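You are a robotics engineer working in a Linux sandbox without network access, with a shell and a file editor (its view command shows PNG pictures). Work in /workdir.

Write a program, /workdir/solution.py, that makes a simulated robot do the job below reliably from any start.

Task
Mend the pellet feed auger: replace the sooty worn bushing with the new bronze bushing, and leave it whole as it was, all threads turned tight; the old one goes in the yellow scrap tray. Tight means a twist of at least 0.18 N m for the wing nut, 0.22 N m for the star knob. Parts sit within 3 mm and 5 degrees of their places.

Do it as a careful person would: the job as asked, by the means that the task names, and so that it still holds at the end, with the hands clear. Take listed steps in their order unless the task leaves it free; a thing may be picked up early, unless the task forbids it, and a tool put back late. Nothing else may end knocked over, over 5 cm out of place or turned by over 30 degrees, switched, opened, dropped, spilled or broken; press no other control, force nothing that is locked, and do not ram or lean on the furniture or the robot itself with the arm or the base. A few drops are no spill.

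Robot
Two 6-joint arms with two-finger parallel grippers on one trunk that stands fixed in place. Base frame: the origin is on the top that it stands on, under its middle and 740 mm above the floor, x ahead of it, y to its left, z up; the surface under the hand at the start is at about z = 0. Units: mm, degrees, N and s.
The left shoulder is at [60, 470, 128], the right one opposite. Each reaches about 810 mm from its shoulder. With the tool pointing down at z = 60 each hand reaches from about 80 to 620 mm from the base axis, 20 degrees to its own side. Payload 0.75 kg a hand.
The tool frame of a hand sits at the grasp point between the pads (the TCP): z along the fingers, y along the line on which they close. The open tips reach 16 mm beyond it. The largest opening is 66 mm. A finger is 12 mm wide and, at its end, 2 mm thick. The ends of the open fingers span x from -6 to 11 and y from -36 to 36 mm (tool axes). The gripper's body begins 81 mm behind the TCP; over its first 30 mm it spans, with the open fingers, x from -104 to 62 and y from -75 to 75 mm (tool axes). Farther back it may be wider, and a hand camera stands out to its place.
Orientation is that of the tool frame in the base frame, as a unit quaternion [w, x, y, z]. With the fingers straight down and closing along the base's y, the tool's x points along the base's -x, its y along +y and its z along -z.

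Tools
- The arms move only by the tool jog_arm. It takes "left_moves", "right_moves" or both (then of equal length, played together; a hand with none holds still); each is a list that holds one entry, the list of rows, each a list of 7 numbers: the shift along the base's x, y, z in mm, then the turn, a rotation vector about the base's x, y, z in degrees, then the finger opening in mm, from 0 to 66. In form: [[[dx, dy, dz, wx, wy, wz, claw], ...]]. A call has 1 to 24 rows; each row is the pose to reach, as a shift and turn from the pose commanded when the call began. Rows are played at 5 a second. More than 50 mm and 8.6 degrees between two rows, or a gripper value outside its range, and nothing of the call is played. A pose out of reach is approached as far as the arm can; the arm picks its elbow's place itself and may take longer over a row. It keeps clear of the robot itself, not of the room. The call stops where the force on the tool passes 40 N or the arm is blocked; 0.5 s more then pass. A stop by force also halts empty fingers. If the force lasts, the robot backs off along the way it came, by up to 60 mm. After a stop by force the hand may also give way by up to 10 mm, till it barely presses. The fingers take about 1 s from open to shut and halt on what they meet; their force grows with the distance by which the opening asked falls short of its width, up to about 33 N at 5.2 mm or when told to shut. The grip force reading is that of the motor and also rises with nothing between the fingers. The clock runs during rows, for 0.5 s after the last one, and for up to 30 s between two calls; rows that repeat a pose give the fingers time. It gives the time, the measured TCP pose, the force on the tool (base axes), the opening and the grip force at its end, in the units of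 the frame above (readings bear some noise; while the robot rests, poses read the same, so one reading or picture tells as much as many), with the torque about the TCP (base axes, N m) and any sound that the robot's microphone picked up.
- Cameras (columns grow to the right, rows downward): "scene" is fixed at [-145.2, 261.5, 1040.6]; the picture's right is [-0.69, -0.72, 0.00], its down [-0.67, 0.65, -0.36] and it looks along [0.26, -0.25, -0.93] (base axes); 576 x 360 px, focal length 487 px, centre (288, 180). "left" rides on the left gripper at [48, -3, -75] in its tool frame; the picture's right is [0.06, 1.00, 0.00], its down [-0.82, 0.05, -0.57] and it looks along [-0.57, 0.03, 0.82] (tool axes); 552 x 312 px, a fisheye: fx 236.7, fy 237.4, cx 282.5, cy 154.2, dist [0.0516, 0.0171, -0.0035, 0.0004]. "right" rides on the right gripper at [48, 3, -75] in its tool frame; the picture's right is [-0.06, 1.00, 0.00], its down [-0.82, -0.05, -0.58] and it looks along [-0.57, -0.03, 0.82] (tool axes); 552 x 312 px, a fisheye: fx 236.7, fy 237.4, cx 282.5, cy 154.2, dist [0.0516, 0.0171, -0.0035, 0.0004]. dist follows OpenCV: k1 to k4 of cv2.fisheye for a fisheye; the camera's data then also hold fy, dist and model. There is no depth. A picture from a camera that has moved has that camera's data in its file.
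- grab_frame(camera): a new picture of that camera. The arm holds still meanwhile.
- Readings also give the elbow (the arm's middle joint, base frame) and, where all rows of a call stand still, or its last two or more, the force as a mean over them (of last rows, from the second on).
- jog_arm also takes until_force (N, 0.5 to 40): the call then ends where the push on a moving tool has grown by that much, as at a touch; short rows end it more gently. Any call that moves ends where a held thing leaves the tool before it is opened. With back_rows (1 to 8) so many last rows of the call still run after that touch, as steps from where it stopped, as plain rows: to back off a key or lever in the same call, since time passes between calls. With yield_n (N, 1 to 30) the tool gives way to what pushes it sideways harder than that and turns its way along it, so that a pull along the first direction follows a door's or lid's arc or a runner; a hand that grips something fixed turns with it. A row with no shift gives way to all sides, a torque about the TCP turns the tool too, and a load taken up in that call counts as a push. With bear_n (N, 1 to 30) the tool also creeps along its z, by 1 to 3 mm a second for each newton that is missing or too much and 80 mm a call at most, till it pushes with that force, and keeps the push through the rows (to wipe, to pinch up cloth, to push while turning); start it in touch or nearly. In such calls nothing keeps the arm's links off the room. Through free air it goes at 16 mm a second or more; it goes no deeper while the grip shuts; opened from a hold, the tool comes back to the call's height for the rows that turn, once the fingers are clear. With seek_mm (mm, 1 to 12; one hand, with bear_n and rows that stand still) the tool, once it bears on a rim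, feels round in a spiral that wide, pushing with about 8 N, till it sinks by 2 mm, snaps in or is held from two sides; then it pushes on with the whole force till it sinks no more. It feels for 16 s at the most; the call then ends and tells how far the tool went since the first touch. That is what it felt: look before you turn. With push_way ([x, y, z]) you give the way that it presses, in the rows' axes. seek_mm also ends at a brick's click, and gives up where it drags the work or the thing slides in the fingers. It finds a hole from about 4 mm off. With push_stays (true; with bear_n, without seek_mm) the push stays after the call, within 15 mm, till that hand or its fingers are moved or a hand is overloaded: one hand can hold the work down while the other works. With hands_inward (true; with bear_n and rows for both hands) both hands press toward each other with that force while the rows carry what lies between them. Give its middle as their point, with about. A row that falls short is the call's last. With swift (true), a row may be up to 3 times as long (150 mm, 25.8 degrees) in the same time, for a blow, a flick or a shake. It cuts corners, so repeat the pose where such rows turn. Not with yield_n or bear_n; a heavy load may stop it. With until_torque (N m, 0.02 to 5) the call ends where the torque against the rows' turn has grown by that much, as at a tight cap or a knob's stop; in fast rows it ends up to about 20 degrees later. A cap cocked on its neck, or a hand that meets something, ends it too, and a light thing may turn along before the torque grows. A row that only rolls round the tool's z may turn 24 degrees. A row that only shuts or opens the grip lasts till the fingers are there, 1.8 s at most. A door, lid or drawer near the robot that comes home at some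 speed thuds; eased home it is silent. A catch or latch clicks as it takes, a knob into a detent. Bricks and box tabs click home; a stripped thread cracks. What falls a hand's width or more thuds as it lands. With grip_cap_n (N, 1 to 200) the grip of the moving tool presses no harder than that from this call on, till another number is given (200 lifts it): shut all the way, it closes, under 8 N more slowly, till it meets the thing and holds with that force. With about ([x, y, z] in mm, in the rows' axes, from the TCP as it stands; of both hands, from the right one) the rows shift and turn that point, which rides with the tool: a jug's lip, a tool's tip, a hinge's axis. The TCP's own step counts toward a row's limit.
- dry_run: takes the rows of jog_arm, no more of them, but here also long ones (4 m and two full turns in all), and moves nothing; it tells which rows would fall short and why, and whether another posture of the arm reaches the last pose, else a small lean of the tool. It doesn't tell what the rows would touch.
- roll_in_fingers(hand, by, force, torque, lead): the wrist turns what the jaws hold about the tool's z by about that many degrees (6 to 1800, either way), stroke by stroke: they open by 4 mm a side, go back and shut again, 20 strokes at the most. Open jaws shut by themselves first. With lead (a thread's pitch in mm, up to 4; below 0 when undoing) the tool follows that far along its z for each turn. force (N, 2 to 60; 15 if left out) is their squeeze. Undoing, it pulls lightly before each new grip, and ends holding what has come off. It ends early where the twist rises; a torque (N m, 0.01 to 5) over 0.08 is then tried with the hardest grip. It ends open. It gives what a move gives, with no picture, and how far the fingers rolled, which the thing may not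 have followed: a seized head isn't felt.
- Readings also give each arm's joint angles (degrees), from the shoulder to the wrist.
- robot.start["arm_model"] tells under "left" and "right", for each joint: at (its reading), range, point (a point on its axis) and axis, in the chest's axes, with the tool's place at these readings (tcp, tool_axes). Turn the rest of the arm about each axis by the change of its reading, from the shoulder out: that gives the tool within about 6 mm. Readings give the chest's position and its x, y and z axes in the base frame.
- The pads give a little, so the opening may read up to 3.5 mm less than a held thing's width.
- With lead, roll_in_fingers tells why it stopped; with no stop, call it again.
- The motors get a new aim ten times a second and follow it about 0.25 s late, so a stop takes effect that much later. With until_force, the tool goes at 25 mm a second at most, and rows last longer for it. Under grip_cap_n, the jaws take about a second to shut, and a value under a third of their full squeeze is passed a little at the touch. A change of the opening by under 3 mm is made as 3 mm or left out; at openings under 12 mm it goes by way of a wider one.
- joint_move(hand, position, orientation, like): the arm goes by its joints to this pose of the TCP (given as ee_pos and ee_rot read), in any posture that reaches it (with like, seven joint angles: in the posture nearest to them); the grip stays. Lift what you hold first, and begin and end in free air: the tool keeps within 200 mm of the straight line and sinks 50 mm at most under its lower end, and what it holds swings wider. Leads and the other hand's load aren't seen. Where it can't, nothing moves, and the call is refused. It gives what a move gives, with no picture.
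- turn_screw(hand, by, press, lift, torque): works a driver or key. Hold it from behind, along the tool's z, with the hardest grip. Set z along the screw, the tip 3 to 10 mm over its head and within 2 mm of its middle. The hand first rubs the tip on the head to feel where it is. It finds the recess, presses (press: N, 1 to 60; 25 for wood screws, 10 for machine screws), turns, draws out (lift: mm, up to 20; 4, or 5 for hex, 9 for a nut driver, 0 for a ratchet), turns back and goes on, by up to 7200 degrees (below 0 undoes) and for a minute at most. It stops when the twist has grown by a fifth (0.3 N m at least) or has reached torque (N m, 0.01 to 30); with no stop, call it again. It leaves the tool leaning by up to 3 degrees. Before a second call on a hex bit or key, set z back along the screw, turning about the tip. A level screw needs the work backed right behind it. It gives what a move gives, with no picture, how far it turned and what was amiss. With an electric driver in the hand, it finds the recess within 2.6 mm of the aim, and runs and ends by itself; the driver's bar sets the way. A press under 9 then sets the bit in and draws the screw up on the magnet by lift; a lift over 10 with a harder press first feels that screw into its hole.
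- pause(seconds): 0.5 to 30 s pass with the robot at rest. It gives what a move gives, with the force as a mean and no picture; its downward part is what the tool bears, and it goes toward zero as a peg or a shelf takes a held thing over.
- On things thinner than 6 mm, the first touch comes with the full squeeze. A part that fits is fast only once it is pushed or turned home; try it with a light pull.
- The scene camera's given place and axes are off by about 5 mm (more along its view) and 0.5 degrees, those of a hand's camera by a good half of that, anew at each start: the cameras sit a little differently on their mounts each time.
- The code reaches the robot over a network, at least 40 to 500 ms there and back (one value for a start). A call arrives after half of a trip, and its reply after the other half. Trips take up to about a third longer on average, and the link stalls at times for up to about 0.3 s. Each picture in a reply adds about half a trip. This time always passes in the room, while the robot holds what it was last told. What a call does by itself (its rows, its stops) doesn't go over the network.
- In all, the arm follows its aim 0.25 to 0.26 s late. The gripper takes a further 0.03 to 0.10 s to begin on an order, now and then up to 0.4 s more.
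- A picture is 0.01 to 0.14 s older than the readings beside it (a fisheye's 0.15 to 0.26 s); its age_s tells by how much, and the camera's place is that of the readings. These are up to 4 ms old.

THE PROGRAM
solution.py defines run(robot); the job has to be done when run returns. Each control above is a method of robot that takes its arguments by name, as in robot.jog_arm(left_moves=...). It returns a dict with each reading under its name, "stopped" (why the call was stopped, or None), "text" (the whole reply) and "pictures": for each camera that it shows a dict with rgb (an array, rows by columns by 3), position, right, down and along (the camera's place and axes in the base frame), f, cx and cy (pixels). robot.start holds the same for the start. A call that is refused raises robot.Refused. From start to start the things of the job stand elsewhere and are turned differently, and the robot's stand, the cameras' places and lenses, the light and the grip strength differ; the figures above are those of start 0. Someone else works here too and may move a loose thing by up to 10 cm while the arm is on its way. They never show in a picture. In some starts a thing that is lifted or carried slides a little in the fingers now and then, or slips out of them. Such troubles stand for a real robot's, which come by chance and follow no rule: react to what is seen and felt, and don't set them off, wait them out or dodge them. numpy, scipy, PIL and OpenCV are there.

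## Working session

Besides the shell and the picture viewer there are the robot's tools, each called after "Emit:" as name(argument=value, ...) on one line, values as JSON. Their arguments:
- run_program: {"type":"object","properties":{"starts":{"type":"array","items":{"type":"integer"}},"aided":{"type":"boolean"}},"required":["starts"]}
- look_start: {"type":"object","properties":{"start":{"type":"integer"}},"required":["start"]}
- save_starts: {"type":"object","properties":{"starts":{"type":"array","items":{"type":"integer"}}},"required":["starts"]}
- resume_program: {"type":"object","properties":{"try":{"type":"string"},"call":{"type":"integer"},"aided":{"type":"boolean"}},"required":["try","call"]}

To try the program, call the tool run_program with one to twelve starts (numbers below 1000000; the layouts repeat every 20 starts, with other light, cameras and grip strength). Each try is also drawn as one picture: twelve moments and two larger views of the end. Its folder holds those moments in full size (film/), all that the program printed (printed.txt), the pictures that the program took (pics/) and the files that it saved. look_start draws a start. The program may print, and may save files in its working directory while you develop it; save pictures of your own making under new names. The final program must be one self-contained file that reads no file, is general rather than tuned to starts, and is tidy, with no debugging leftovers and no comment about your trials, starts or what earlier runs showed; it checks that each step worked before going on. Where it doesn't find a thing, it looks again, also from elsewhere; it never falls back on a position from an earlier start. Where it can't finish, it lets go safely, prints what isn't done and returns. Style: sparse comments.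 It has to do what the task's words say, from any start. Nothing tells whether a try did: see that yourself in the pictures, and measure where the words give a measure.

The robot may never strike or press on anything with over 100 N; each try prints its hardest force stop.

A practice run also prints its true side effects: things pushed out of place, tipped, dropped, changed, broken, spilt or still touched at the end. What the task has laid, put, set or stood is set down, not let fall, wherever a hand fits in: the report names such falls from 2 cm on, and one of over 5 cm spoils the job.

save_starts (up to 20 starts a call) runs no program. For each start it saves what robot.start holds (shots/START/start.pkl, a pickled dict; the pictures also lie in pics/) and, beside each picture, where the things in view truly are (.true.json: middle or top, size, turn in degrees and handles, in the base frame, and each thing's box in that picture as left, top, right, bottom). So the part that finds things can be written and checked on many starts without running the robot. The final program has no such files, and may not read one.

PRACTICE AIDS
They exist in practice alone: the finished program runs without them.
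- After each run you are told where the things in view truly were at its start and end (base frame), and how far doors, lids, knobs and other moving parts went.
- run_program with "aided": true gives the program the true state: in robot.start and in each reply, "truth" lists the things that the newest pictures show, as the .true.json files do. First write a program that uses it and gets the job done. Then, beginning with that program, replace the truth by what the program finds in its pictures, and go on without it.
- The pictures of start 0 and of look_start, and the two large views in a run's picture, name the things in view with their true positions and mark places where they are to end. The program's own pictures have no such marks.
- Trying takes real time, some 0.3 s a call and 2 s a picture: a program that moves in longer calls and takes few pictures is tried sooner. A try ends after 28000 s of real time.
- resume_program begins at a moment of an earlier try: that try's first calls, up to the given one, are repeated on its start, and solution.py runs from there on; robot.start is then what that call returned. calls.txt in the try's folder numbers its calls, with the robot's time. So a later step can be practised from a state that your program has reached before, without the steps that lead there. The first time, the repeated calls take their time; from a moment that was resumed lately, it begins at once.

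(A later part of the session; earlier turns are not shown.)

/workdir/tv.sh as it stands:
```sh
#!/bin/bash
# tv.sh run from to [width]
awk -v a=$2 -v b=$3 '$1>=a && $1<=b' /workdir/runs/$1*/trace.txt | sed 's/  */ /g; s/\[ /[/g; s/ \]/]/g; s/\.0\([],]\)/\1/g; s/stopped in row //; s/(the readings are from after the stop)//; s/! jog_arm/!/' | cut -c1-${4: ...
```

```bash
cd /workdir && ls runs/063_start1040 | head -40; ./tv.sh 063_start1040 545 650 190
```

```text
calls.txt
ck_0.pkl
ck_1.pkl
ck_10.pkl
ck_11.pkl
ck_12.pkl
ck_2.pkl
ck_3.pkl
ck_4.pkl
ck_5.pkl
ck_6.pkl
ck_7.pkl
ck_8.pkl
ck_9.pkl
film
film.png
log.pkl
mis_640.pkl
mis_733.pkl
mis_822.pkl
moves.pkl
pics
printed.txt
solution.py
trace.txt
545 996s pic 52 held gear [-1.2 0.1 19.8] y-29 t12 T168 moved [-0.6 0.1 -0. 0. -0.1 0.2] n 1 share 0.99 [([114, 280, 43], 180, 0)]
546 999s mv [88.1 237.1 214.7] y-30 t12 err [1.4 1.3 1.2 0.2 -0.2 -0.2] op 53.20 F [-1.7 6.1 -6.2] tw -0.03
547 1001s mv [141.6 63.1 194.8] y60 t12 err [0.1 -0.1 -0.7 0.1 0.1 0.2] op 53.20 F [-2.5 9.2 -2.9] tw -0.01
549 1002s pic 53 auger True 0.85 corr [0.1 -0.1 -0.1 -0. 0.1 0.] at [142.7 61.3 195.1] y60 t12
549 1002s pic 53 held gear [-1.2 0.1 19.9] y-30 t12 T168 moved [0. 0. 0. -0.1 0.3 -0.] n 1 share 0.96 [([135, 58, 184], -90, 0)]
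550 1004s mv [140.2 62.1 188.9] y60 t12 err [-1.1 -1. 1.3 -0.1 0.1 -0.] op 53.20 F [1. -3.7 2.7] tw 0.06
551 1004s mv [141. 62.5 187.8] y60 t12 err [-0.3 -0.6 0.2 -0. 0. 0.1] op 53.20 F [2.5 -9.4 2.9] tw 0.05
552 1005s mv [141.1 62.6 187.8] y60 t12 err [-0.2 -0.5 0.2 0. -0.1 0.1] op 53.20 F [2.3 -10. 2.] tw 0.01
553 1007s mv [142.6 63. 175.5] y60 t12 err [1.3 -0.1 -2.7 0.4 0.1 0.] op 53.20 F [-1.5 4. 0.] tw 0.04
553 1007s gate passed [0. -1.2] 0.90 next [0. -0.6]
554 1008s mv [141.7 62.6 174.] y60 t12 err [-0.2 -0.4 0.3 0.3 0.1 0.] op 53.20 F [2.8 -9.7 1.7] tw 0.00
555 1009s mv [141.7 62.7 168.3] y60 t12 err [-0.2 -0.4 4.1 -0.3 -0.2 -0.2] op 53.20 F [1.4 -5.4 9.5] tw -0.03
556 1012s mv [141.2 64.1 165.9] y60 t12 err [-0.6 -0.1 1.3 0.1 -0. 0.3] op 53.20 F [3.6 -11.4 1.4] tw -0.01
558 1013s pic 54 held gear [-1.2 0.1 19.8] y-30 t12 T168 moved [0. 0. -0.1 -0.1 -0.1 -0.] n 1 share 0.95 [([134, 60, 154], -90, 0)]
558 1013s gate passed [0.8 0.3] 0.40 next [0.3 -0.3]
559 1015s mv [141.2 63.3 154.4] y60 t12 err [-0.4 -0. 2.3 -0.2 0. 0.1] op 53.20 F [-1.2 -0.7 7.4] tw 0.00
560 1016s mv [140.6 64. 154.4] y60 t12 err [-0.6 0.7 -0. 0.2 0.1 0.1] op 65.90 F [-0.2 3.8 -3.9] tw 0.01
561 1018s mv [140. 63.8 190.6] y60 t12 err [-0.6 -0.2 1.2 -0.4 0.2 -0.] op 65.90 F [0.2 -0.6 -6.8] tw 0.00
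563 1019s pic 55 auger True 0.91 corr [0.1 -0.1 -0.1 0. 0. 0.] at [140.5 63.5 191.2] y60 t12
563 1019s pic 55 part gear [140.3 60.4 134.5] y90 t0 T0 moved [0.6 -0.2 -1.5 -0. 0.1 0.1] n 3 share 0.99 [([135, 60, 143], -90, 0)]
563 1019s STEP 12 fit the star knob
564 1024s mv [219.5 277.8 226.9] y-120 t12 err [0.3 -0.2 0.1 -0.1 0.1 0.5] op 50.00 F [4.7 -7. 2.2] tw 0.01
565 1026s mv [217.8 277.3 66.3] y-121 t12 err [-1.6 -0.7 -0.7 0.1 0.1 -0.1] op 50.00 F [1. -0.9 3.7] tw 0.08
567 1028s pic 56 part knob [220. 280.7 -1.5] y-120 t0 T0 moved [-0.6 -3.5 -1.5 -0. -0. 24.1] n 10 share 1.00 [([216, 280, 15], -61, 0)]
568 1030s mv [216.6 278.1 30.] y-120 t12 err [-2.2 -0.4 -1.5 -0.2 0.3 0.] op 50.00 F [0.8 -1.7 4.6] tw 0.04
569 1030s mv [219.4 278. 31.2] y-120 t12 err [0.6 -0.6 -0.3 -0.2 0.1 0.5] op 50.00 F [-2.9 4.4 -2.2] tw 0.07
570 1031s mv [218.2 278.8 31.5] y-121 t12 err [-0.5 0.3 -0. 0.1 -0.3 -0.4] op 50.00 F [4.6 -7.2 -2.8] tw 0.02
571 1033s shut star knob 29.40
572 1034s mv [217.7 280. 66.4] y-121 t12 err [0.3 0.3 -0.2 0.1 -0.1 -0.1] op 29.40 F [-0.8 0.5 -6.4] tw -0.05
574 1035s pic 57 held knob [-4.4 0. 32.5] y0 t12 T168 moved [0.5 -0. -0.4 -0. -0.1 0.6] n 1 share 0.86 [([215, 281, 48], -61, 2)]
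575 1038s mv [217.8 281.3 187.1] y-121 t12 err [0. 1.4 0.4 0.2 -0.1 0.3] op 29.40 F [0.3 -0.5 -5.7] tw 0.00
576 1042s mv [142.1 60.5 210.7] y-15 t12 err [-0.3 0.6 2.1 0.1 -0.2 -0.1] op 29.40 F [-2.8 11.6 -5.1] tw -0.03
578 1043s pic 58 auger True 0.93 corr [0.4 -0.1 0.1 0. 0.1 0.] at [142.4 60.1 211.4] y-15 t12
578 1043s pic 58 held knob [-4.6 -0. 32.7] y0 t12 T168 moved [-0.2 -0. 0.2 -0.1 0. -0.1] n 1 share 0.83 [([135, 60, 191], 45, 2)]
579 1044s mv [142. 59.9 201.8] y-15 t12 err [-0.1 -0.2 0.9 0.2 0.1 -0.1] op 29.40 F [4. -14.1 3.5] tw 0.00
580 1046s mv [142. 60.5 196.3] y-15 t12 err [-0.1 0.4 4.9 -0.4 -0.1 -0.1] op 29.40 F [2.8 -10.5 3.2] tw -0.02
580 1046s gate MISS [0.2 0.] 0.70 next [-1.2 -0.3]
581 1047s mv [142.3 60.8 200.8] y-15 t12 err [0.3 0.3 -0.5 -0. -0.1 -0.1] op 29.40 F [-0.1 0.3 -6.6] tw -0.02
582 1048s mv [142.7 59.7 202.5] y-15 t12 err [0.3 0.8 1.6 -0.1 -0. 0.1] op 29.40 F [-2.6 11.7 -5.6] tw -0.00
583 1048s mv [142.7 59.5 202.4] y-15 t12 err [0.3 0.6 1.5 -0. -0. 0.2] op 29.40 F [-2.1 10.3 -3.2] tw -0.01
584 1049s mv [142.4 59. 201.5] y-15 t12 err [0. 0.1 0.6 -0.1 -0. -0.2] op 29.40 F [-0.7 4.6 1.2] tw 0.02
585 1051s mv [142.9 58.6 197.7] y-15 t12 err [0.5 -0.2 6.4 -0.7 -0. -0.1] op 29.40 F [2.5 -4.5 16.4] tw 0.09
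585 1051s gate MISS [-1.9 -0.9] 0.70 next [-0.6 1.2]
586 1052s mv [142.9 59.2 200.7] y-15 t12 err [-0. 0.6 -2. 0.1 -0. 0.1] op 29.40 F [-2.7 7.7 -5.] tw -0.06
588 1053s pic 59 held knob [-4.7 -0. 32.7] y0 t12 T168 moved [-0. -0. 0.1 -0. -0. 0.] n 1 share 0.86 [([136, 59, 182], 45, 2)]
589 1054s mv [141.6 59.9 201.] y-15 t12 err [0.7 0.4 0. 0.1 -0. -0.1] op 29.40 F [-4.3 12.5 -4.8] tw -0.03
590 1055s mv [141.5 59.7 200.6] y-15 t12 err [0.6 0.2 -0.4 0. -0.1 -0.1] op 29.40 F [-2.3 10.4 -5.3] tw -0.03
591 1056s mv [141.1 59. 201.2] y-15 t13 err [0.2 -0.5 0.2 0.1 0.2 -0.1] op 29.40 F [-2.8 10.6 -5.3] tw -0.00
592 1057s mv [140.9 58.7 198.5] y-15 t12 err [0.4 -1.1 7.1 -0.6 -0.2 -0.1] op 29.40 F [2.3 -10.5 8.3] tw 0.02
592 1057s gate MISS [-1.7 1.1] 0.70 next [0.3 -1.5]
593 1058s mv [141.1 59.3 202.1] y-15 t12 err [0.2 0.6 -1.4 0.1 -0. -0.] op 29.40 F [0.1 -0.1 -5.7] tw -0.02
594 1059s mv [143.5 60.6 202.] y-15 t12 err [-0.1 0.2 1. -0.2 -0.1 -0.] op 29.40 F [-3.5 10.9 -5.] tw -0.00
595 1060s mv [144.2 59.7 197.9] y-15 t12 err [1.1 -1.8 6.5 -1. -0.1 0.] op 29.40 F [1.4 -2. 11.3] tw 0.02
595 1060s gate MISS [-1. -2.2] 0.70 next [0.9 1.2]
596 1061s mv [144.1 60.1 202.8] y-15 t12 err [-0.1 0.4 -0.1 0.1 -0. -0.1] op 29.40 F [-3.2 8.3 -5.9] tw -0.05
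598 1062s pic 60 held knob [-4.7 -0. 32.8] y0 t12 T168 moved [-0. 0. 0. -0. -0. 0.] n 1 share 0.83 [([137, 60, 183], 45, 2)]
599 1063s mv [140.8 60.7 202.6] y-15 t12 err [-0.1 -0.3 1.6 -0.2 -0.4 -0.] op 29.40 F [-0.7 4.9 -0.1] tw -0.04
600 1065s mv [140.7 61.2 198.3] y-15 t12 err [0.8 -1.8 6.8 -1.2 -0.5 -0.1] op 29.40 F [3.9 -13.5 8.1] tw 0.02
600 1065s gate MISS [0.4 1.1] 0.70 next [0.9 -1.2]
601 1066s mv [140.9 61.5 203.8] y-15 t12 err [0.2 0.3 0.5 -0. 0. -0.1] op 29.40 F [-2.2 4.9 -5.3] tw -0.04
602 1067s mv [142.9 61.1 201.2] y-15 t12 err [-0.4 0.1 0.2 -0. -0.1 0.1] op 29.40 F [-4.2 12.5 -5.] tw 0.06
603 1068s mv [142.7 60.9 194.8] y-15 t12 err [0.5 -2.4 3.3 -0.8 -0.2 -0.1] op 29.40 F [3.4 -12.8 4.2] tw 0.01
603 1068s gate MISS [0.4 -0.7] 0.70 next [2.1 0.]
604 1069s mv [142.8 61.7 199.1] y-15 t12 err [0.1 0.8 -0.7 0.1 0.1 -0.2] op 29.40 F [0.4 -0.5 -5.6] tw -0.01
606 1070s pic 61 held knob [-4.7 -0. 32.7] y-0 t12 T168 moved [-0. 0. -0. 0. -0. -0.1] n 1 share 0.86 [([136, 61, 180], 45, 2)]
607 1071s mv [142.1 63.4 200.8] y-15 t12 err [0. 1.2 -0.2 -0. -0.1 0.2] op 29.40 F [-3.5 10. -4.9] tw -0.02
608 1072s mv [142. 62.9 201.3] y-15 t12 err [-0.1 0.7 0.3 0.3 -0. -0.2] op 29.40 F [-2.2 6.7 -2.3] tw 0.00
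609 1073s mv [142. 61.7 201.4] y-15 t12 err [-0.1 -0.5 0.4 -0.2 0.1 -0.3] op 29.40 F [2.6 -8.3 1.4] tw 0.00
610 1074s mv [141.8 62.8 198.3] y-15 t12 err [0.4 -1.9 6.8 -0.9 -0.3 -0.2] op 29.40 F [4. -12.8 8.9] tw 0.03
610 1074s gate MISS [2.2 0.1] 0.70 next [1.5 -1.8]
611 1075s mv [142.1 63.1 201.9] y-15 t12 err [0.3 0.3 -1.4 0. -0. 0.4] op 29.40 F [-0.9 -1.4 -6.5] tw 0.01
612 1076s mv [144.1 62.3 201.9] y-15 t12 err [0.2 0.7 1. -0.4 -0.1 0.2] op 29.40 F [-3.8 10.2 -4.3] tw 0.02
613 1077s mv [144.3 61.8 201.9] y-15 t12 err [0.4 0.2 0.9 -0. 0. -0.] op 29.40 F [-3.1 12.5 -4.6] tw 0.03
614 1079s mv [144.1 62.7 198.1] y-15 t12 err [0.9 -1.3 6.6 -1.2 -0.3 0.] op 29.40 F [3.8 -13.3 8.] tw 0.00
614 1079s gate MISS [1.9 -2.2] 0.70 next [-0.3 2.4]
615 1079s mv [144. 63.1 202.2] y-15 t12 err [-0.1 0.4 -0.9 0.2 -0.2 0.] op 29.40 F [-0.3 2. -3.9] tw -0.01
617 1080s pic 62 held knob [-4.7 -0. 32.8] y-0 t12 T168 moved [-0. 0. 0. -0. -0. -0.] n 1 share 0.81 [([137, 62, 182], 45, 2)]
618 1082s mv [140.1 60. 200.2] y-14 t12 err [0.5 0.2 -0.8 -0.3 -0.2 0.3] op 29.40 F [-3.1 11.3 -5.3] tw -0.03
619 1083s mv [139.3 60.3 201.1] y-15 t12 err [-0.3 0.4 0.1 -0.2 -0.1 0.1] op 29.40 F [-1.3 7. -1.8] tw 0.00
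620 1084s mv [139.3 60.1 200.9] y-15 t12 err [-0.3 0.2 -0.1 -0.2 -0.1 0.1] op 29.40 F [-2.3 11.6 -4.8] tw 0.03
621 1085s mv [139.3 60.7 198.6] y-15 t12 err [0.5 -1.3 7.1 -1.2 -0.4 -0.1] op 29.40 F [3.2 -13.2 8.4] tw 0.02
621 1085s gate MISS [-0.1 2.6] 0.70 next [1.8 1.8]
622 1086s mv [139. 61.6 203.5] y-15 t12 err [-0.2 0.9 -0.1 0.2 0.1 -0.] op 29.40 F [-0.3 2.9 -5.7] tw -0.05
623 1087s mv [139.4 62.7 200.5] y-14 t12 err [-0.8 0.8 -0.5 0.1 0. 0.3] op 29.40 F [-3.8 11.3 -5.6] tw -0.02
624 1088s mv [140.1 61.9 199.7] y-15 t12 err [-0.1 -0. -1.3 0.1 0. -0.2] op 29.40 F [-3.2 11.3 -3.8] tw 0.06
625 1089s mv [140.3 62.9 198.2] y-15 t12 err [0.8 -1. 6.6 -1.2 -0.3 -0.2] op 29.40 F [4.3 -13.4 8.5] tw -0.02
625 1089s gate MISS [2.1 1.6] 0.70 next [-0.9 0.]
626 1090s mv [140. 63.9 201.1] y-15 t12 err [-0.3 1. -2. 0.3 0.1 0.1] op 29.40 F [0. 0.8 -5.2] tw -0.01
628 1091s pic 63 held knob [-4.8 0. 32.8] y-0 t12 T168 moved [-0. 0. -0. -0. -0. -0.1] n 1 share 0.89 [([133, 64, 182], 45, 2)]
629 1092s mv [142.4 59.9 200.9] y-15 t12 err [0.4 0.7 -0.1 0.1 -0.1 0.2] op 29.40 F [-2.9 12. -4.9] tw 0.07
630 1093s mv [142.5 59.6 201.3] y-15 t12 err [0.5 0.3 0.3 0.1 -0.1 0.2] op 29.40 F [-3. 12.4 -6.4] tw -0.02
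631 1094s mv [142.1 59.1 201.4] y-15 t12 err [0.1 -0.2 0.4 -0.2 0. -0.2] op 29.40 F [-3.9 10.8 -4.3] tw 0.05
632 1096s mv [141.6 60.2 195.2] y-15 t12 err [0.4 -0.8 3.7 -0.6 -0.2 0.1] op 29.40 F [3.6 -10.2 2.6] tw -0.03
632 1096s gate MISS [-0.3 0.4] 0.70 next [0.6 -2.1]
633 1097s mv [141.7 59.7 200.1] y-15 t12 err [0.2 -0.5 -0.1 0.2 -0.3 0.] op 29.40 F [-0.8 2.7 -5.3] tw 0.03
634 1098s mv [142.9 60. 201.6] y-15 t13 err [-1.2 -0.7 0.6 0.1 0.1 0.2] op 29.40 F [-4.2 11.3 -4.8] tw 0.07
635 1098s mv [142.9 59.5 201.5] y-15 t13 err [-1.2 -1.3 0.5 -0.1 0.1 -0.3] op 29.40 F [1.8 -11.9 1.9] tw 0.06
636 1099s mv [143. 59.8 201.6] y-15 t12 err [-1.1 -1. 0.6 -0.2 -0.1 -0.3] op 29.40 F [3.4 -13.5 3.9] tw -0.03
637 1101s mv [141.7 60.2 195.6] y-15 t12 err [-1.8 -1.9 4.1 -1. -0.1 -0.2] op 29.40 F [2.7 -16.6 5.5] tw 0.07
637 1101s gate MISS [-0.5 0.3] 0.70 next [0.6 -2.1]
638 1102s mv [142.5 60.2 199.4] y-15 t12 err [0.8 -0. -1.2 0.2 -0.1 0.2] op 29.40 F [-2.5 3.5 -5.6] tw -0.00
640 1103s pic 64 held knob [-5.6 0.2 36.] y-2 t12 T168 moved [-0.9 0.2 3.2 0.7 0.3 -1.5] n 1 share 0.79 [([136, 60, 178], 45, 0)]
640 1103s MISHAP 12 the star knob does not go on
641 1104s mv [143.1 60.6 220.3] y-14 t12 err [0.8 0.4 -1. 0. -0. 0.5] op 29.40 F [-1.5 5. -6.1] tw -0.02
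642 1106s mv [143.8 61.9 258.3] y-14 t12 err [0.6 1.3 -2. 0.2 -0.1 0.3] op 29.40 F [-4.1 11.9 -7.6] tw -0.00
643 1109s mv [220.4 277.6 230.5] y-91 t12 err [0.7 -0.3 -0.6 0.1 -0. 0.3] op 29.40 F [4.2 -7.1 4.9] tw -0.02
644 1111s mv [220.1 278.9 71.] y-92 t12 err [0.5 0.9 -0.3 -0. 0.4 -0.1] op 29.40 F [-0.4 -2.2 3.4] tw 0.00
646 1112s pic 65 held knob [-6.9 0.1 38.3] y-0 t12 T168 moved [-1.3 -0.1 2.3 -0.5 0.3 1.7] n 1 share 1.00 [([216, 280, 47], -32, 1)]
647 1114s mv [222.3 280.7 44.4] y-90 t12 err [2.4 1.8 -1.5 0.3 0.3 0.1] op 29.40 F [0.5 -1.6 4.7] tw -0.02
648 1115s mv [220.8 280.8 37.5] y-90 t12 err [0.9 1.9 0.6 0.1 0.1 0.3] op 29.40 F [1.4 -1.2 18.7] tw 0.03
649 1116s mv [220.9 280.7 37.4] y-90 t12 err [1. 1.8 3. 0.2 -0.1 0.2] op 29.40 F [0. 0.2 24.9] tw -0.01
650 1117s mv [221.6 279.7 37.3] y-90 t12 err [0.7 -1. -0.1 -0.2 -0.3 0.1] op 43.50 F [0.5 -1.3 -0.2] tw 0.02
```

```bash
cd /workdir && ./tv.sh 063_start1040 660 830 190 | grep -B1 -e 'gate' -e held -e MISHAP | grep -v '^--' | cut -c1-150
```

```text
660 1130s mv [219.9 280.3 66.3] y-150 t12 err [0.7 -0.8 -0.1 -0.1 -0. 0.4] op 29.40 F [-0.4 0.4 -7.5] tw -0.04
662 1131s pic 68 held knob [-4.5 0.1 31.] y-57 t13 T167 moved [0.1 0.1 -1.5 0.1 -0.2 2.7] n 1 share 0.69 [([218, 281, 50], -30, 0)]
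662 1131s pic 68 held knob [-9.1 0.1 36.4] y-60 t12 T168 moved [-0.4 0. 3.8 0. 0. -0.4] n 6 share 0.77 [([218, 281, 50], -30, 0)]
662 1131s pic 68 held knob [-10.4 0.1 33.3] y-58 t20 T160 moved [1.1 0. 1.6 0. 0. 0.2] n 24 share 1.00 [([218, 281, 50], -30, 0)]
666 1140s pic 69 auger True 0.92 corr [0.1 -0. 0. 0. 0. -0.] at [141.6 59.6 212.] y-29 t20
666 1140s pic 69 held knob [-10.1 0.1 32.8] y-58 t20 T160 moved [0.3 -0. -0.5 -0. 0.1 0.4] n 1 share 0.85 [([133, 61, 195], 90, 8)]
670 1144s mv [141.5 60.1 196.3] y-29 t20 err [0.3 0.5 3.5 -0.4 -0.2 0.1] op 29.40 F [4.4 -13.8 6.6] tw 0.01
670 1144s gate MISS [0.3 -0.4] 0.70 next [-0.6 0.9]
675 1149s mv [140.8 59.3 196.2] y-29 t20 err [0.7 0.5 3.4 -0.7 -0.1 0.2] op 29.40 F [5.4 -14.6 6.6] tw -0.00
675 1149s gate MISS [-0.7 0.4] 0.70 next [0.9 1.2]
676 1150s mv [140.6 59.6 200.8] y-29 t20 err [-0.2 0.3 -0.4 0. 0. 0.1] op 29.40 F [-2. 4.7 -5.9] tw 0.05
678 1151s pic 70 held knob [-9.9 0.1 32.7] y-58 t20 T160 moved [0.2 -0. -0.1 -0. 0.1 -0.1] n 1 share 0.90 [([132, 61, 184], 90, 7)]
680 1154s mv [139.9 60.2 196.3] y-29 t20 err [0.4 -0.3 3.7 -0.4 -0.2 0.1] op 29.40 F [3.7 -8.7 15.5] tw 0.01
680 1154s gate MISS [0.3 1.3] 0.70 next [-0.9 -1.5]
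685 1158s mv [143.5 58.9 195.8] y-29 t20 err [1.3 -0.1 3.2 -0.4 -0.2 0.2] op 29.40 F [5.1 -14.7 6.8] tw 0.02
685 1158s gate MISS [-1. -2.3] 0.70 next [1.8 0.]
686 1159s mv [143.6 59.1 202.6] y-29 t20 err [0.1 0.2 1.8 0.1 -0. -0.] op 29.40 F [1.1 -2.1 -2.6] tw -0.05
688 1160s pic 71 held knob [-9.8 0. 32.7] y-58 t20 T160 moved [0. -0. 0. -0. 0.2 0.1] n 1 share 0.82 [([135, 60, 186], 90, 7)]
692 1165s mv [140.1 62.1 196.5] y-29 t19 err [0. 0.3 3.9 -0.6 -0.2 0.2] op 29.40 F [4.4 -14.3 6.9] tw 0.03
692 1165s gate MISS [2.1 1.] 0.70 next [1.5 -1.2]
697 1170s mv [142.4 61.6 196.3] y-30 t19 err [0.4 0.3 3.7 -0.8 -0.4 -0.2] op 29.40 F [5.2 -14.3 6.7] tw 0.03
697 1170s gate MISS [1.5 -1.4] 0.70 next [-1.8 -0.6]
698 1170s mv [142.4 61.7 201.8] y-30 t19 err [-0. 0.1 0.5 0.1 -0. -0.1] op 29.40 F [-1.5 5.3 -5.9] tw 0.02
700 1172s pic 72 held knob [-9.7 0. 32.7] y-58 t20 T160 moved [0.1 -0. 0. 0. 0.1 -0.] n 1 share 0.85 [([134, 63, 185], 90, 7)]
704 1176s mv [141.5 58.3 196.3] y-29 t19 err [0.3 0.3 3.8 -1.1 -0.3 0.2] op 29.40 F [6.5 -15.4 6.7] tw 0.08
704 1176s gate MISS [-2. -0.4] 0.70 next [-1.5 1.8]
709 1181s mv [139.6 58. 196.4] y-30 t20 err [0.6 -0.5 3.8 -0.6 0.1 -0.1] op 29.40 F [3.2 -5.5 14.9] tw 0.06
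709 1181s gate MISS [-2. 1.7] 0.70 next [0. 2.7]
710 1182s mv [139.4 58.1 199.6] y-30 t20 err [-0.1 0.1 -1.8 0.1 0.1 -0.] op 29.40 F [-3.3 11.4 -5.9] tw 0.01
712 1183s pic 73 held knob [-9.6 0. 32.7] y-58 t20 T160 moved [0.1 -0. 0. 0. 0.1 -0.2] n 1 share 0.87 [([132, 59, 182], 90, 7)]
716 1187s mv [138.4 59.4 196.4] y-30 t19 err [0.4 -0.9 3.9 -1.3 -0.2 -0.1] op 29.40 F [3.7 -12.6 4.2] tw 0.00
716 1187s gate MISS [-1. 2.8] 0.70 next [0. -1.5]
719 1190s mv [142.7 60.1 196.1] y-29 t19 err [0.4 -1. 3.5 -0.7 0.1 0.1] op 29.40 F [3.6 -9.9 14.2] tw -0.03
719 1190s gate MISS [0. -1.4] 0.70 next [2.1 -0.3]
720 1191s mv [142.4 60. 198.4] y-29 t19 err [-0.3 -0.1 -2.7 0.1 0.1 -0.] op 29.40 F [-3.1 10.3 -4.7] tw -0.08
722 1192s pic 74 held knob [-9.6 0. 32.7] y-58 t19 T161 moved [0.1 -0. -0.1 0. 0.2 0.1] n 1 share 0.85 [([134, 61, 182], 90, 7)]
725 1196s mv [141.7 63.1 196.4] y-30 t19 err [0.6 -0. 3.9 -0.7 0. -0.1] op 29.40 F [4.1 -12.5 7.6] tw -0.01
725 1196s gate MISS [3. -0.5] 0.70 next [1.2 2.7]
730 1201s mv [138.7 61. 196.2] y-30 t19 err [0.7 -0.6 3.7 -0.3 -0.2 -0.] op 29.40 F [3.9 -12.4 8.9] tw 0.04
730 1201s gate MISS [1.1 2.4] 0.70 next [1.2 0.]
731 1202s mv [138.7 61.8 201.7] y-30 t19 err [-0. 0.8 0.5 -0.1 0. -0.1] op 29.40 F [-1.8 4.7 -6.4] tw 0.01
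733 1203s pic 75 held knob [-9.5 0. 32.6] y-58 t19 T161 moved [0.1 -0. -0. -0. 0.2 0.] n 1 share 0.85 [([131, 63, 185], 90, 6)]
733 1203s MISHAP 12 the star knob does not go on
736 1210s mv [217.6 278.3 67.6] y-119 t19 err [-1.4 -0.1 -1.3 -0.2 0.2 -0.1] op 29.40 F [0.9 -1.8 3.1] tw 0.04
738 1211s pic 76 held knob [-9.6 0. 32.9] y-58 t19 T161 moved [-0.2 0. 0.3 0. 0.2 -0.3] n 1 share 1.00 [([216, 282, 50], 1, 7)]
751 1227s mv [220. 282.8 65.2] y-119 t12 err [-0.4 0.8 -1.2 -0. -0. 0.3] op 29.40 F [0.3 0.3 -6.] tw -0.04
753 1228s pic 79 held knob [-4.3 -0. 30.6] y-59 t12 T168 moved [0.5 -0. -1.9 -0.1 -0.2 -0.1] n 1 share 0.69 [([217, 284, 49], 1, 0)]
753 1228s pic 79 held knob [-4.3 -0. 30.6] y-59 t12 T168 moved [4.5 -0. -1.9 -0.1 -0.2 -0.1] n 6 share 0.69 [([217, 284, 49], 1, 0)]
753 1228s pic 79 held knob [-10.2 0. 33.2] y-58 t20 T160 moved [1.4 0. 1.6 0. -0. 0.2] n 24 share 1.00 [([217, 284, 49], 1, 0)]
757 1237s pic 80 auger True 0.92 corr [0.2 -0.1 0. 0. 0. -0.] at [140.4 60.2 209.5] y-30 t20
757 1237s pic 80 held knob [-9.9 0. 32.8] y-58 t20 T160 moved [0.2 -0. -0.4 -0. 0.1 0.5] n 1 share 0.89 [([132, 62, 192], 90, 8)]
761 1241s mv [140.9 60. 196.1] y-30 t20 err [-0.3 0.4 3.3 -0.3 0. -0.] op 29.40 F [1.9 -4.7 13.5] tw 0.05
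761 1241s gate MISS [0.3 0.4] 0.70 next [-0.6 -0.9]
764 1244s mv [143.6 58.7 195.7] y-30 t20 err [1.2 -0.1 2.9 -0.5 -0. -0.1] op 29.40 F [3. -8.5 15.3] tw 0.04
764 1244s gate MISS [-1.2 -2.4] 0.70 next [-0.9 -0.3]
765 1245s mv [144.3 58.2 201.2] y-30 t20 err [0.7 -0.5 0.5 -0. -0.1 -0.1] op 29.40 F [-4.4 13.5 -4.6] tw -0.01
767 1246s pic 81 held knob [-9.8 -0. 32.7] y-57 t20 T160 moved [0.1 -0. -0.1 -0. 0.1 0.2] n 1 share 0.92 [([136, 59, 184], 90, 7)]
770 1250s mv [140.8 59. 196.3] y-30 t19 err [0. 0.1 3.7 -0.7 -0.3 -0.2] op 29.40 F [4.6 -14.1 6.9] tw -0.05
770 1250s gate MISS [-1. 0.3] 0.70 next [0.6 -1.2]
775 1255s mv [142.7 60.6 196.1] y-30 t20 err [0.6 0.1 3.4 -0.2 -0.1 -0.2] op 29.40 F [2.1 -3.2 14.4] tw 0.07
775 1255s gate MISS [0.9 -1.5] 0.70 next [1.8 0.3]
776 1256s mv [143.3 59.7 197.4] y-30 t20 err [0.7 -0.9 -3.6 0.3 0.2 0.1] op 29.40 F [-2.5 8.3 -5.2] tw 0.04
778 1257s pic 82 held knob [-9.7 -0. 32.7] y-57 t20 T160 moved [0.1 -0. -0. 0. 0.1 0.] n 1 share 0.92 [([135, 61, 181], 90, 8)]
780 1260s mv [140. 61.3 196.2] y-30 t20 err [-0.3 -0.2 3.6 -0.4 -0.1 -0.2] op 29.40 F [5.1 -13.7 7.] tw -0.02
780 1260s gate MISS [1.5 1.2] 0.70 next [-0.6 1.8]
785 1265s mv [139.9 59.8 196.] y-30 t20 err [0.4 0.5 3.4 -0.5 0.1 0.] op 29.40 F [1.6 -3.7 10.6] tw 0.02
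785 1265s gate MISS [-0.1 1.4] 0.70 next [-0.6 -0.9]
786 1265s mv [140.4 59.3 198.9] y-29 t20 err [0.6 -0.5 -2.1 0.4 -0. 0.2] op 29.40 F [-1.9 9.1 -3.5] tw -0.00
788 1266s pic 83 held knob [-9.6 -0. 32.7] y-58 t20 T160 moved [0.1 -0. 0. 0. 0.1 -0.] n 1 share 0.92 [([132, 61, 182], 90, 7)]
792 1271s mv [142.5 58.7 195.8] y-30 t19 err [0.7 -0.2 3.2 -0.1 -0.1 -0.2] op 29.40 F [3.6 -7.5 16.7] tw 0.10
792 1271s gate MISS [-1. -1.4] 0.70 next [2.1 -0.3]
796 1275s mv [141.1 62.5 196.4] y-29 t19 err [0.2 0.6 3.9 -0.4 -0.1 0.2] op 29.40 F [4.3 -13. 7.3] tw 0.01
796 1275s gate MISS [2.7 0.1] 0.70 next [-2.1 1.2]
797 1276s mv [141.6 62.7 201.] y-29 t19 err [0.5 0.2 -0.4 0.1 -0.2 0.1] op 29.40 F [-0.5 1.2 -5.6] tw 0.01
799 1277s pic 84 held knob [-9.6 -0. 32.7] y-57 t20 T160 moved [0.1 -0. 0. -0. 0.1 0.1] n 1 share 0.89 [([133, 64, 185], 90, 7)]
803 1282s mv [140.7 56.6 195.9] y-29 t19 err [1.1 -0.7 3.3 -0.4 -0.1 0.3] op 29.40 F [4.1 -11.2 11.3] tw 0.02
803 1282s gate MISS [-3.3 0.4] 0.70 next [-1.5 1.8]
807 1286s mv [138.4 58.1 196.2] y-30 t19 err [-0. -0.6 3.6 -0.5 -0.1 -0.1] op 29.40 F [3.9 -14.2 6.] tw 0.03
807 1286s gate MISS [-1.8 2.7] 0.70 next [1.2 -0.6]
808 1286s mv [137.8 57.9 201.5] y-30 t19 err [-0.6 -0.1 0.3 -0.2 -0. 0.] op 29.40 F [0.2 2.4 -6.7] tw -0.00
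810 1288s pic 85 held knob [-9.5 -0. 32.7] y-58 t19 T161 moved [0.1 -0. -0. 0. 0.2 -0.] n 1 share 0.90 [([130, 59, 185], 90, 7)]
814 1292s mv [140.9 61.2 196.2] y-30 t19 err [-0.6 -0.4 3.7 -0.4 -0.1 -0.2] op 29.40 F [3.9 -14.6 6.4] tw 0.02
814 1292s gate MISS [1.3 0.2] 0.70 next [-2.1 -0.6]
819 1297s mv [141. 58. 196.] y-30 t19 err [-1. -0.3 3.5 -0.7 0.1 -0.3] op 29.40 F [4.2 -15.3 6.5] tw 0.00
819 1297s gate MISS [-2.1 0.2] 0.70 next [0.6 2.7]
820 1298s mv [140.5 58.4 198.9] y-30 t19 err [-0.5 0.4 -2.1 0.2 0.1 0.2] op 29.40 F [-1.5 3.3 -5.2] tw 0.02
822 1299s pic 86 held knob [-9.4 -0. 32.7] y-58 t19 T161 moved [0.1 -0. 0. 0. 0.2 -0.] n 1 share 0.89 [([132, 59, 183], 90, 7)]
822 1299s MISHAP 12 the star knob does not go on
```

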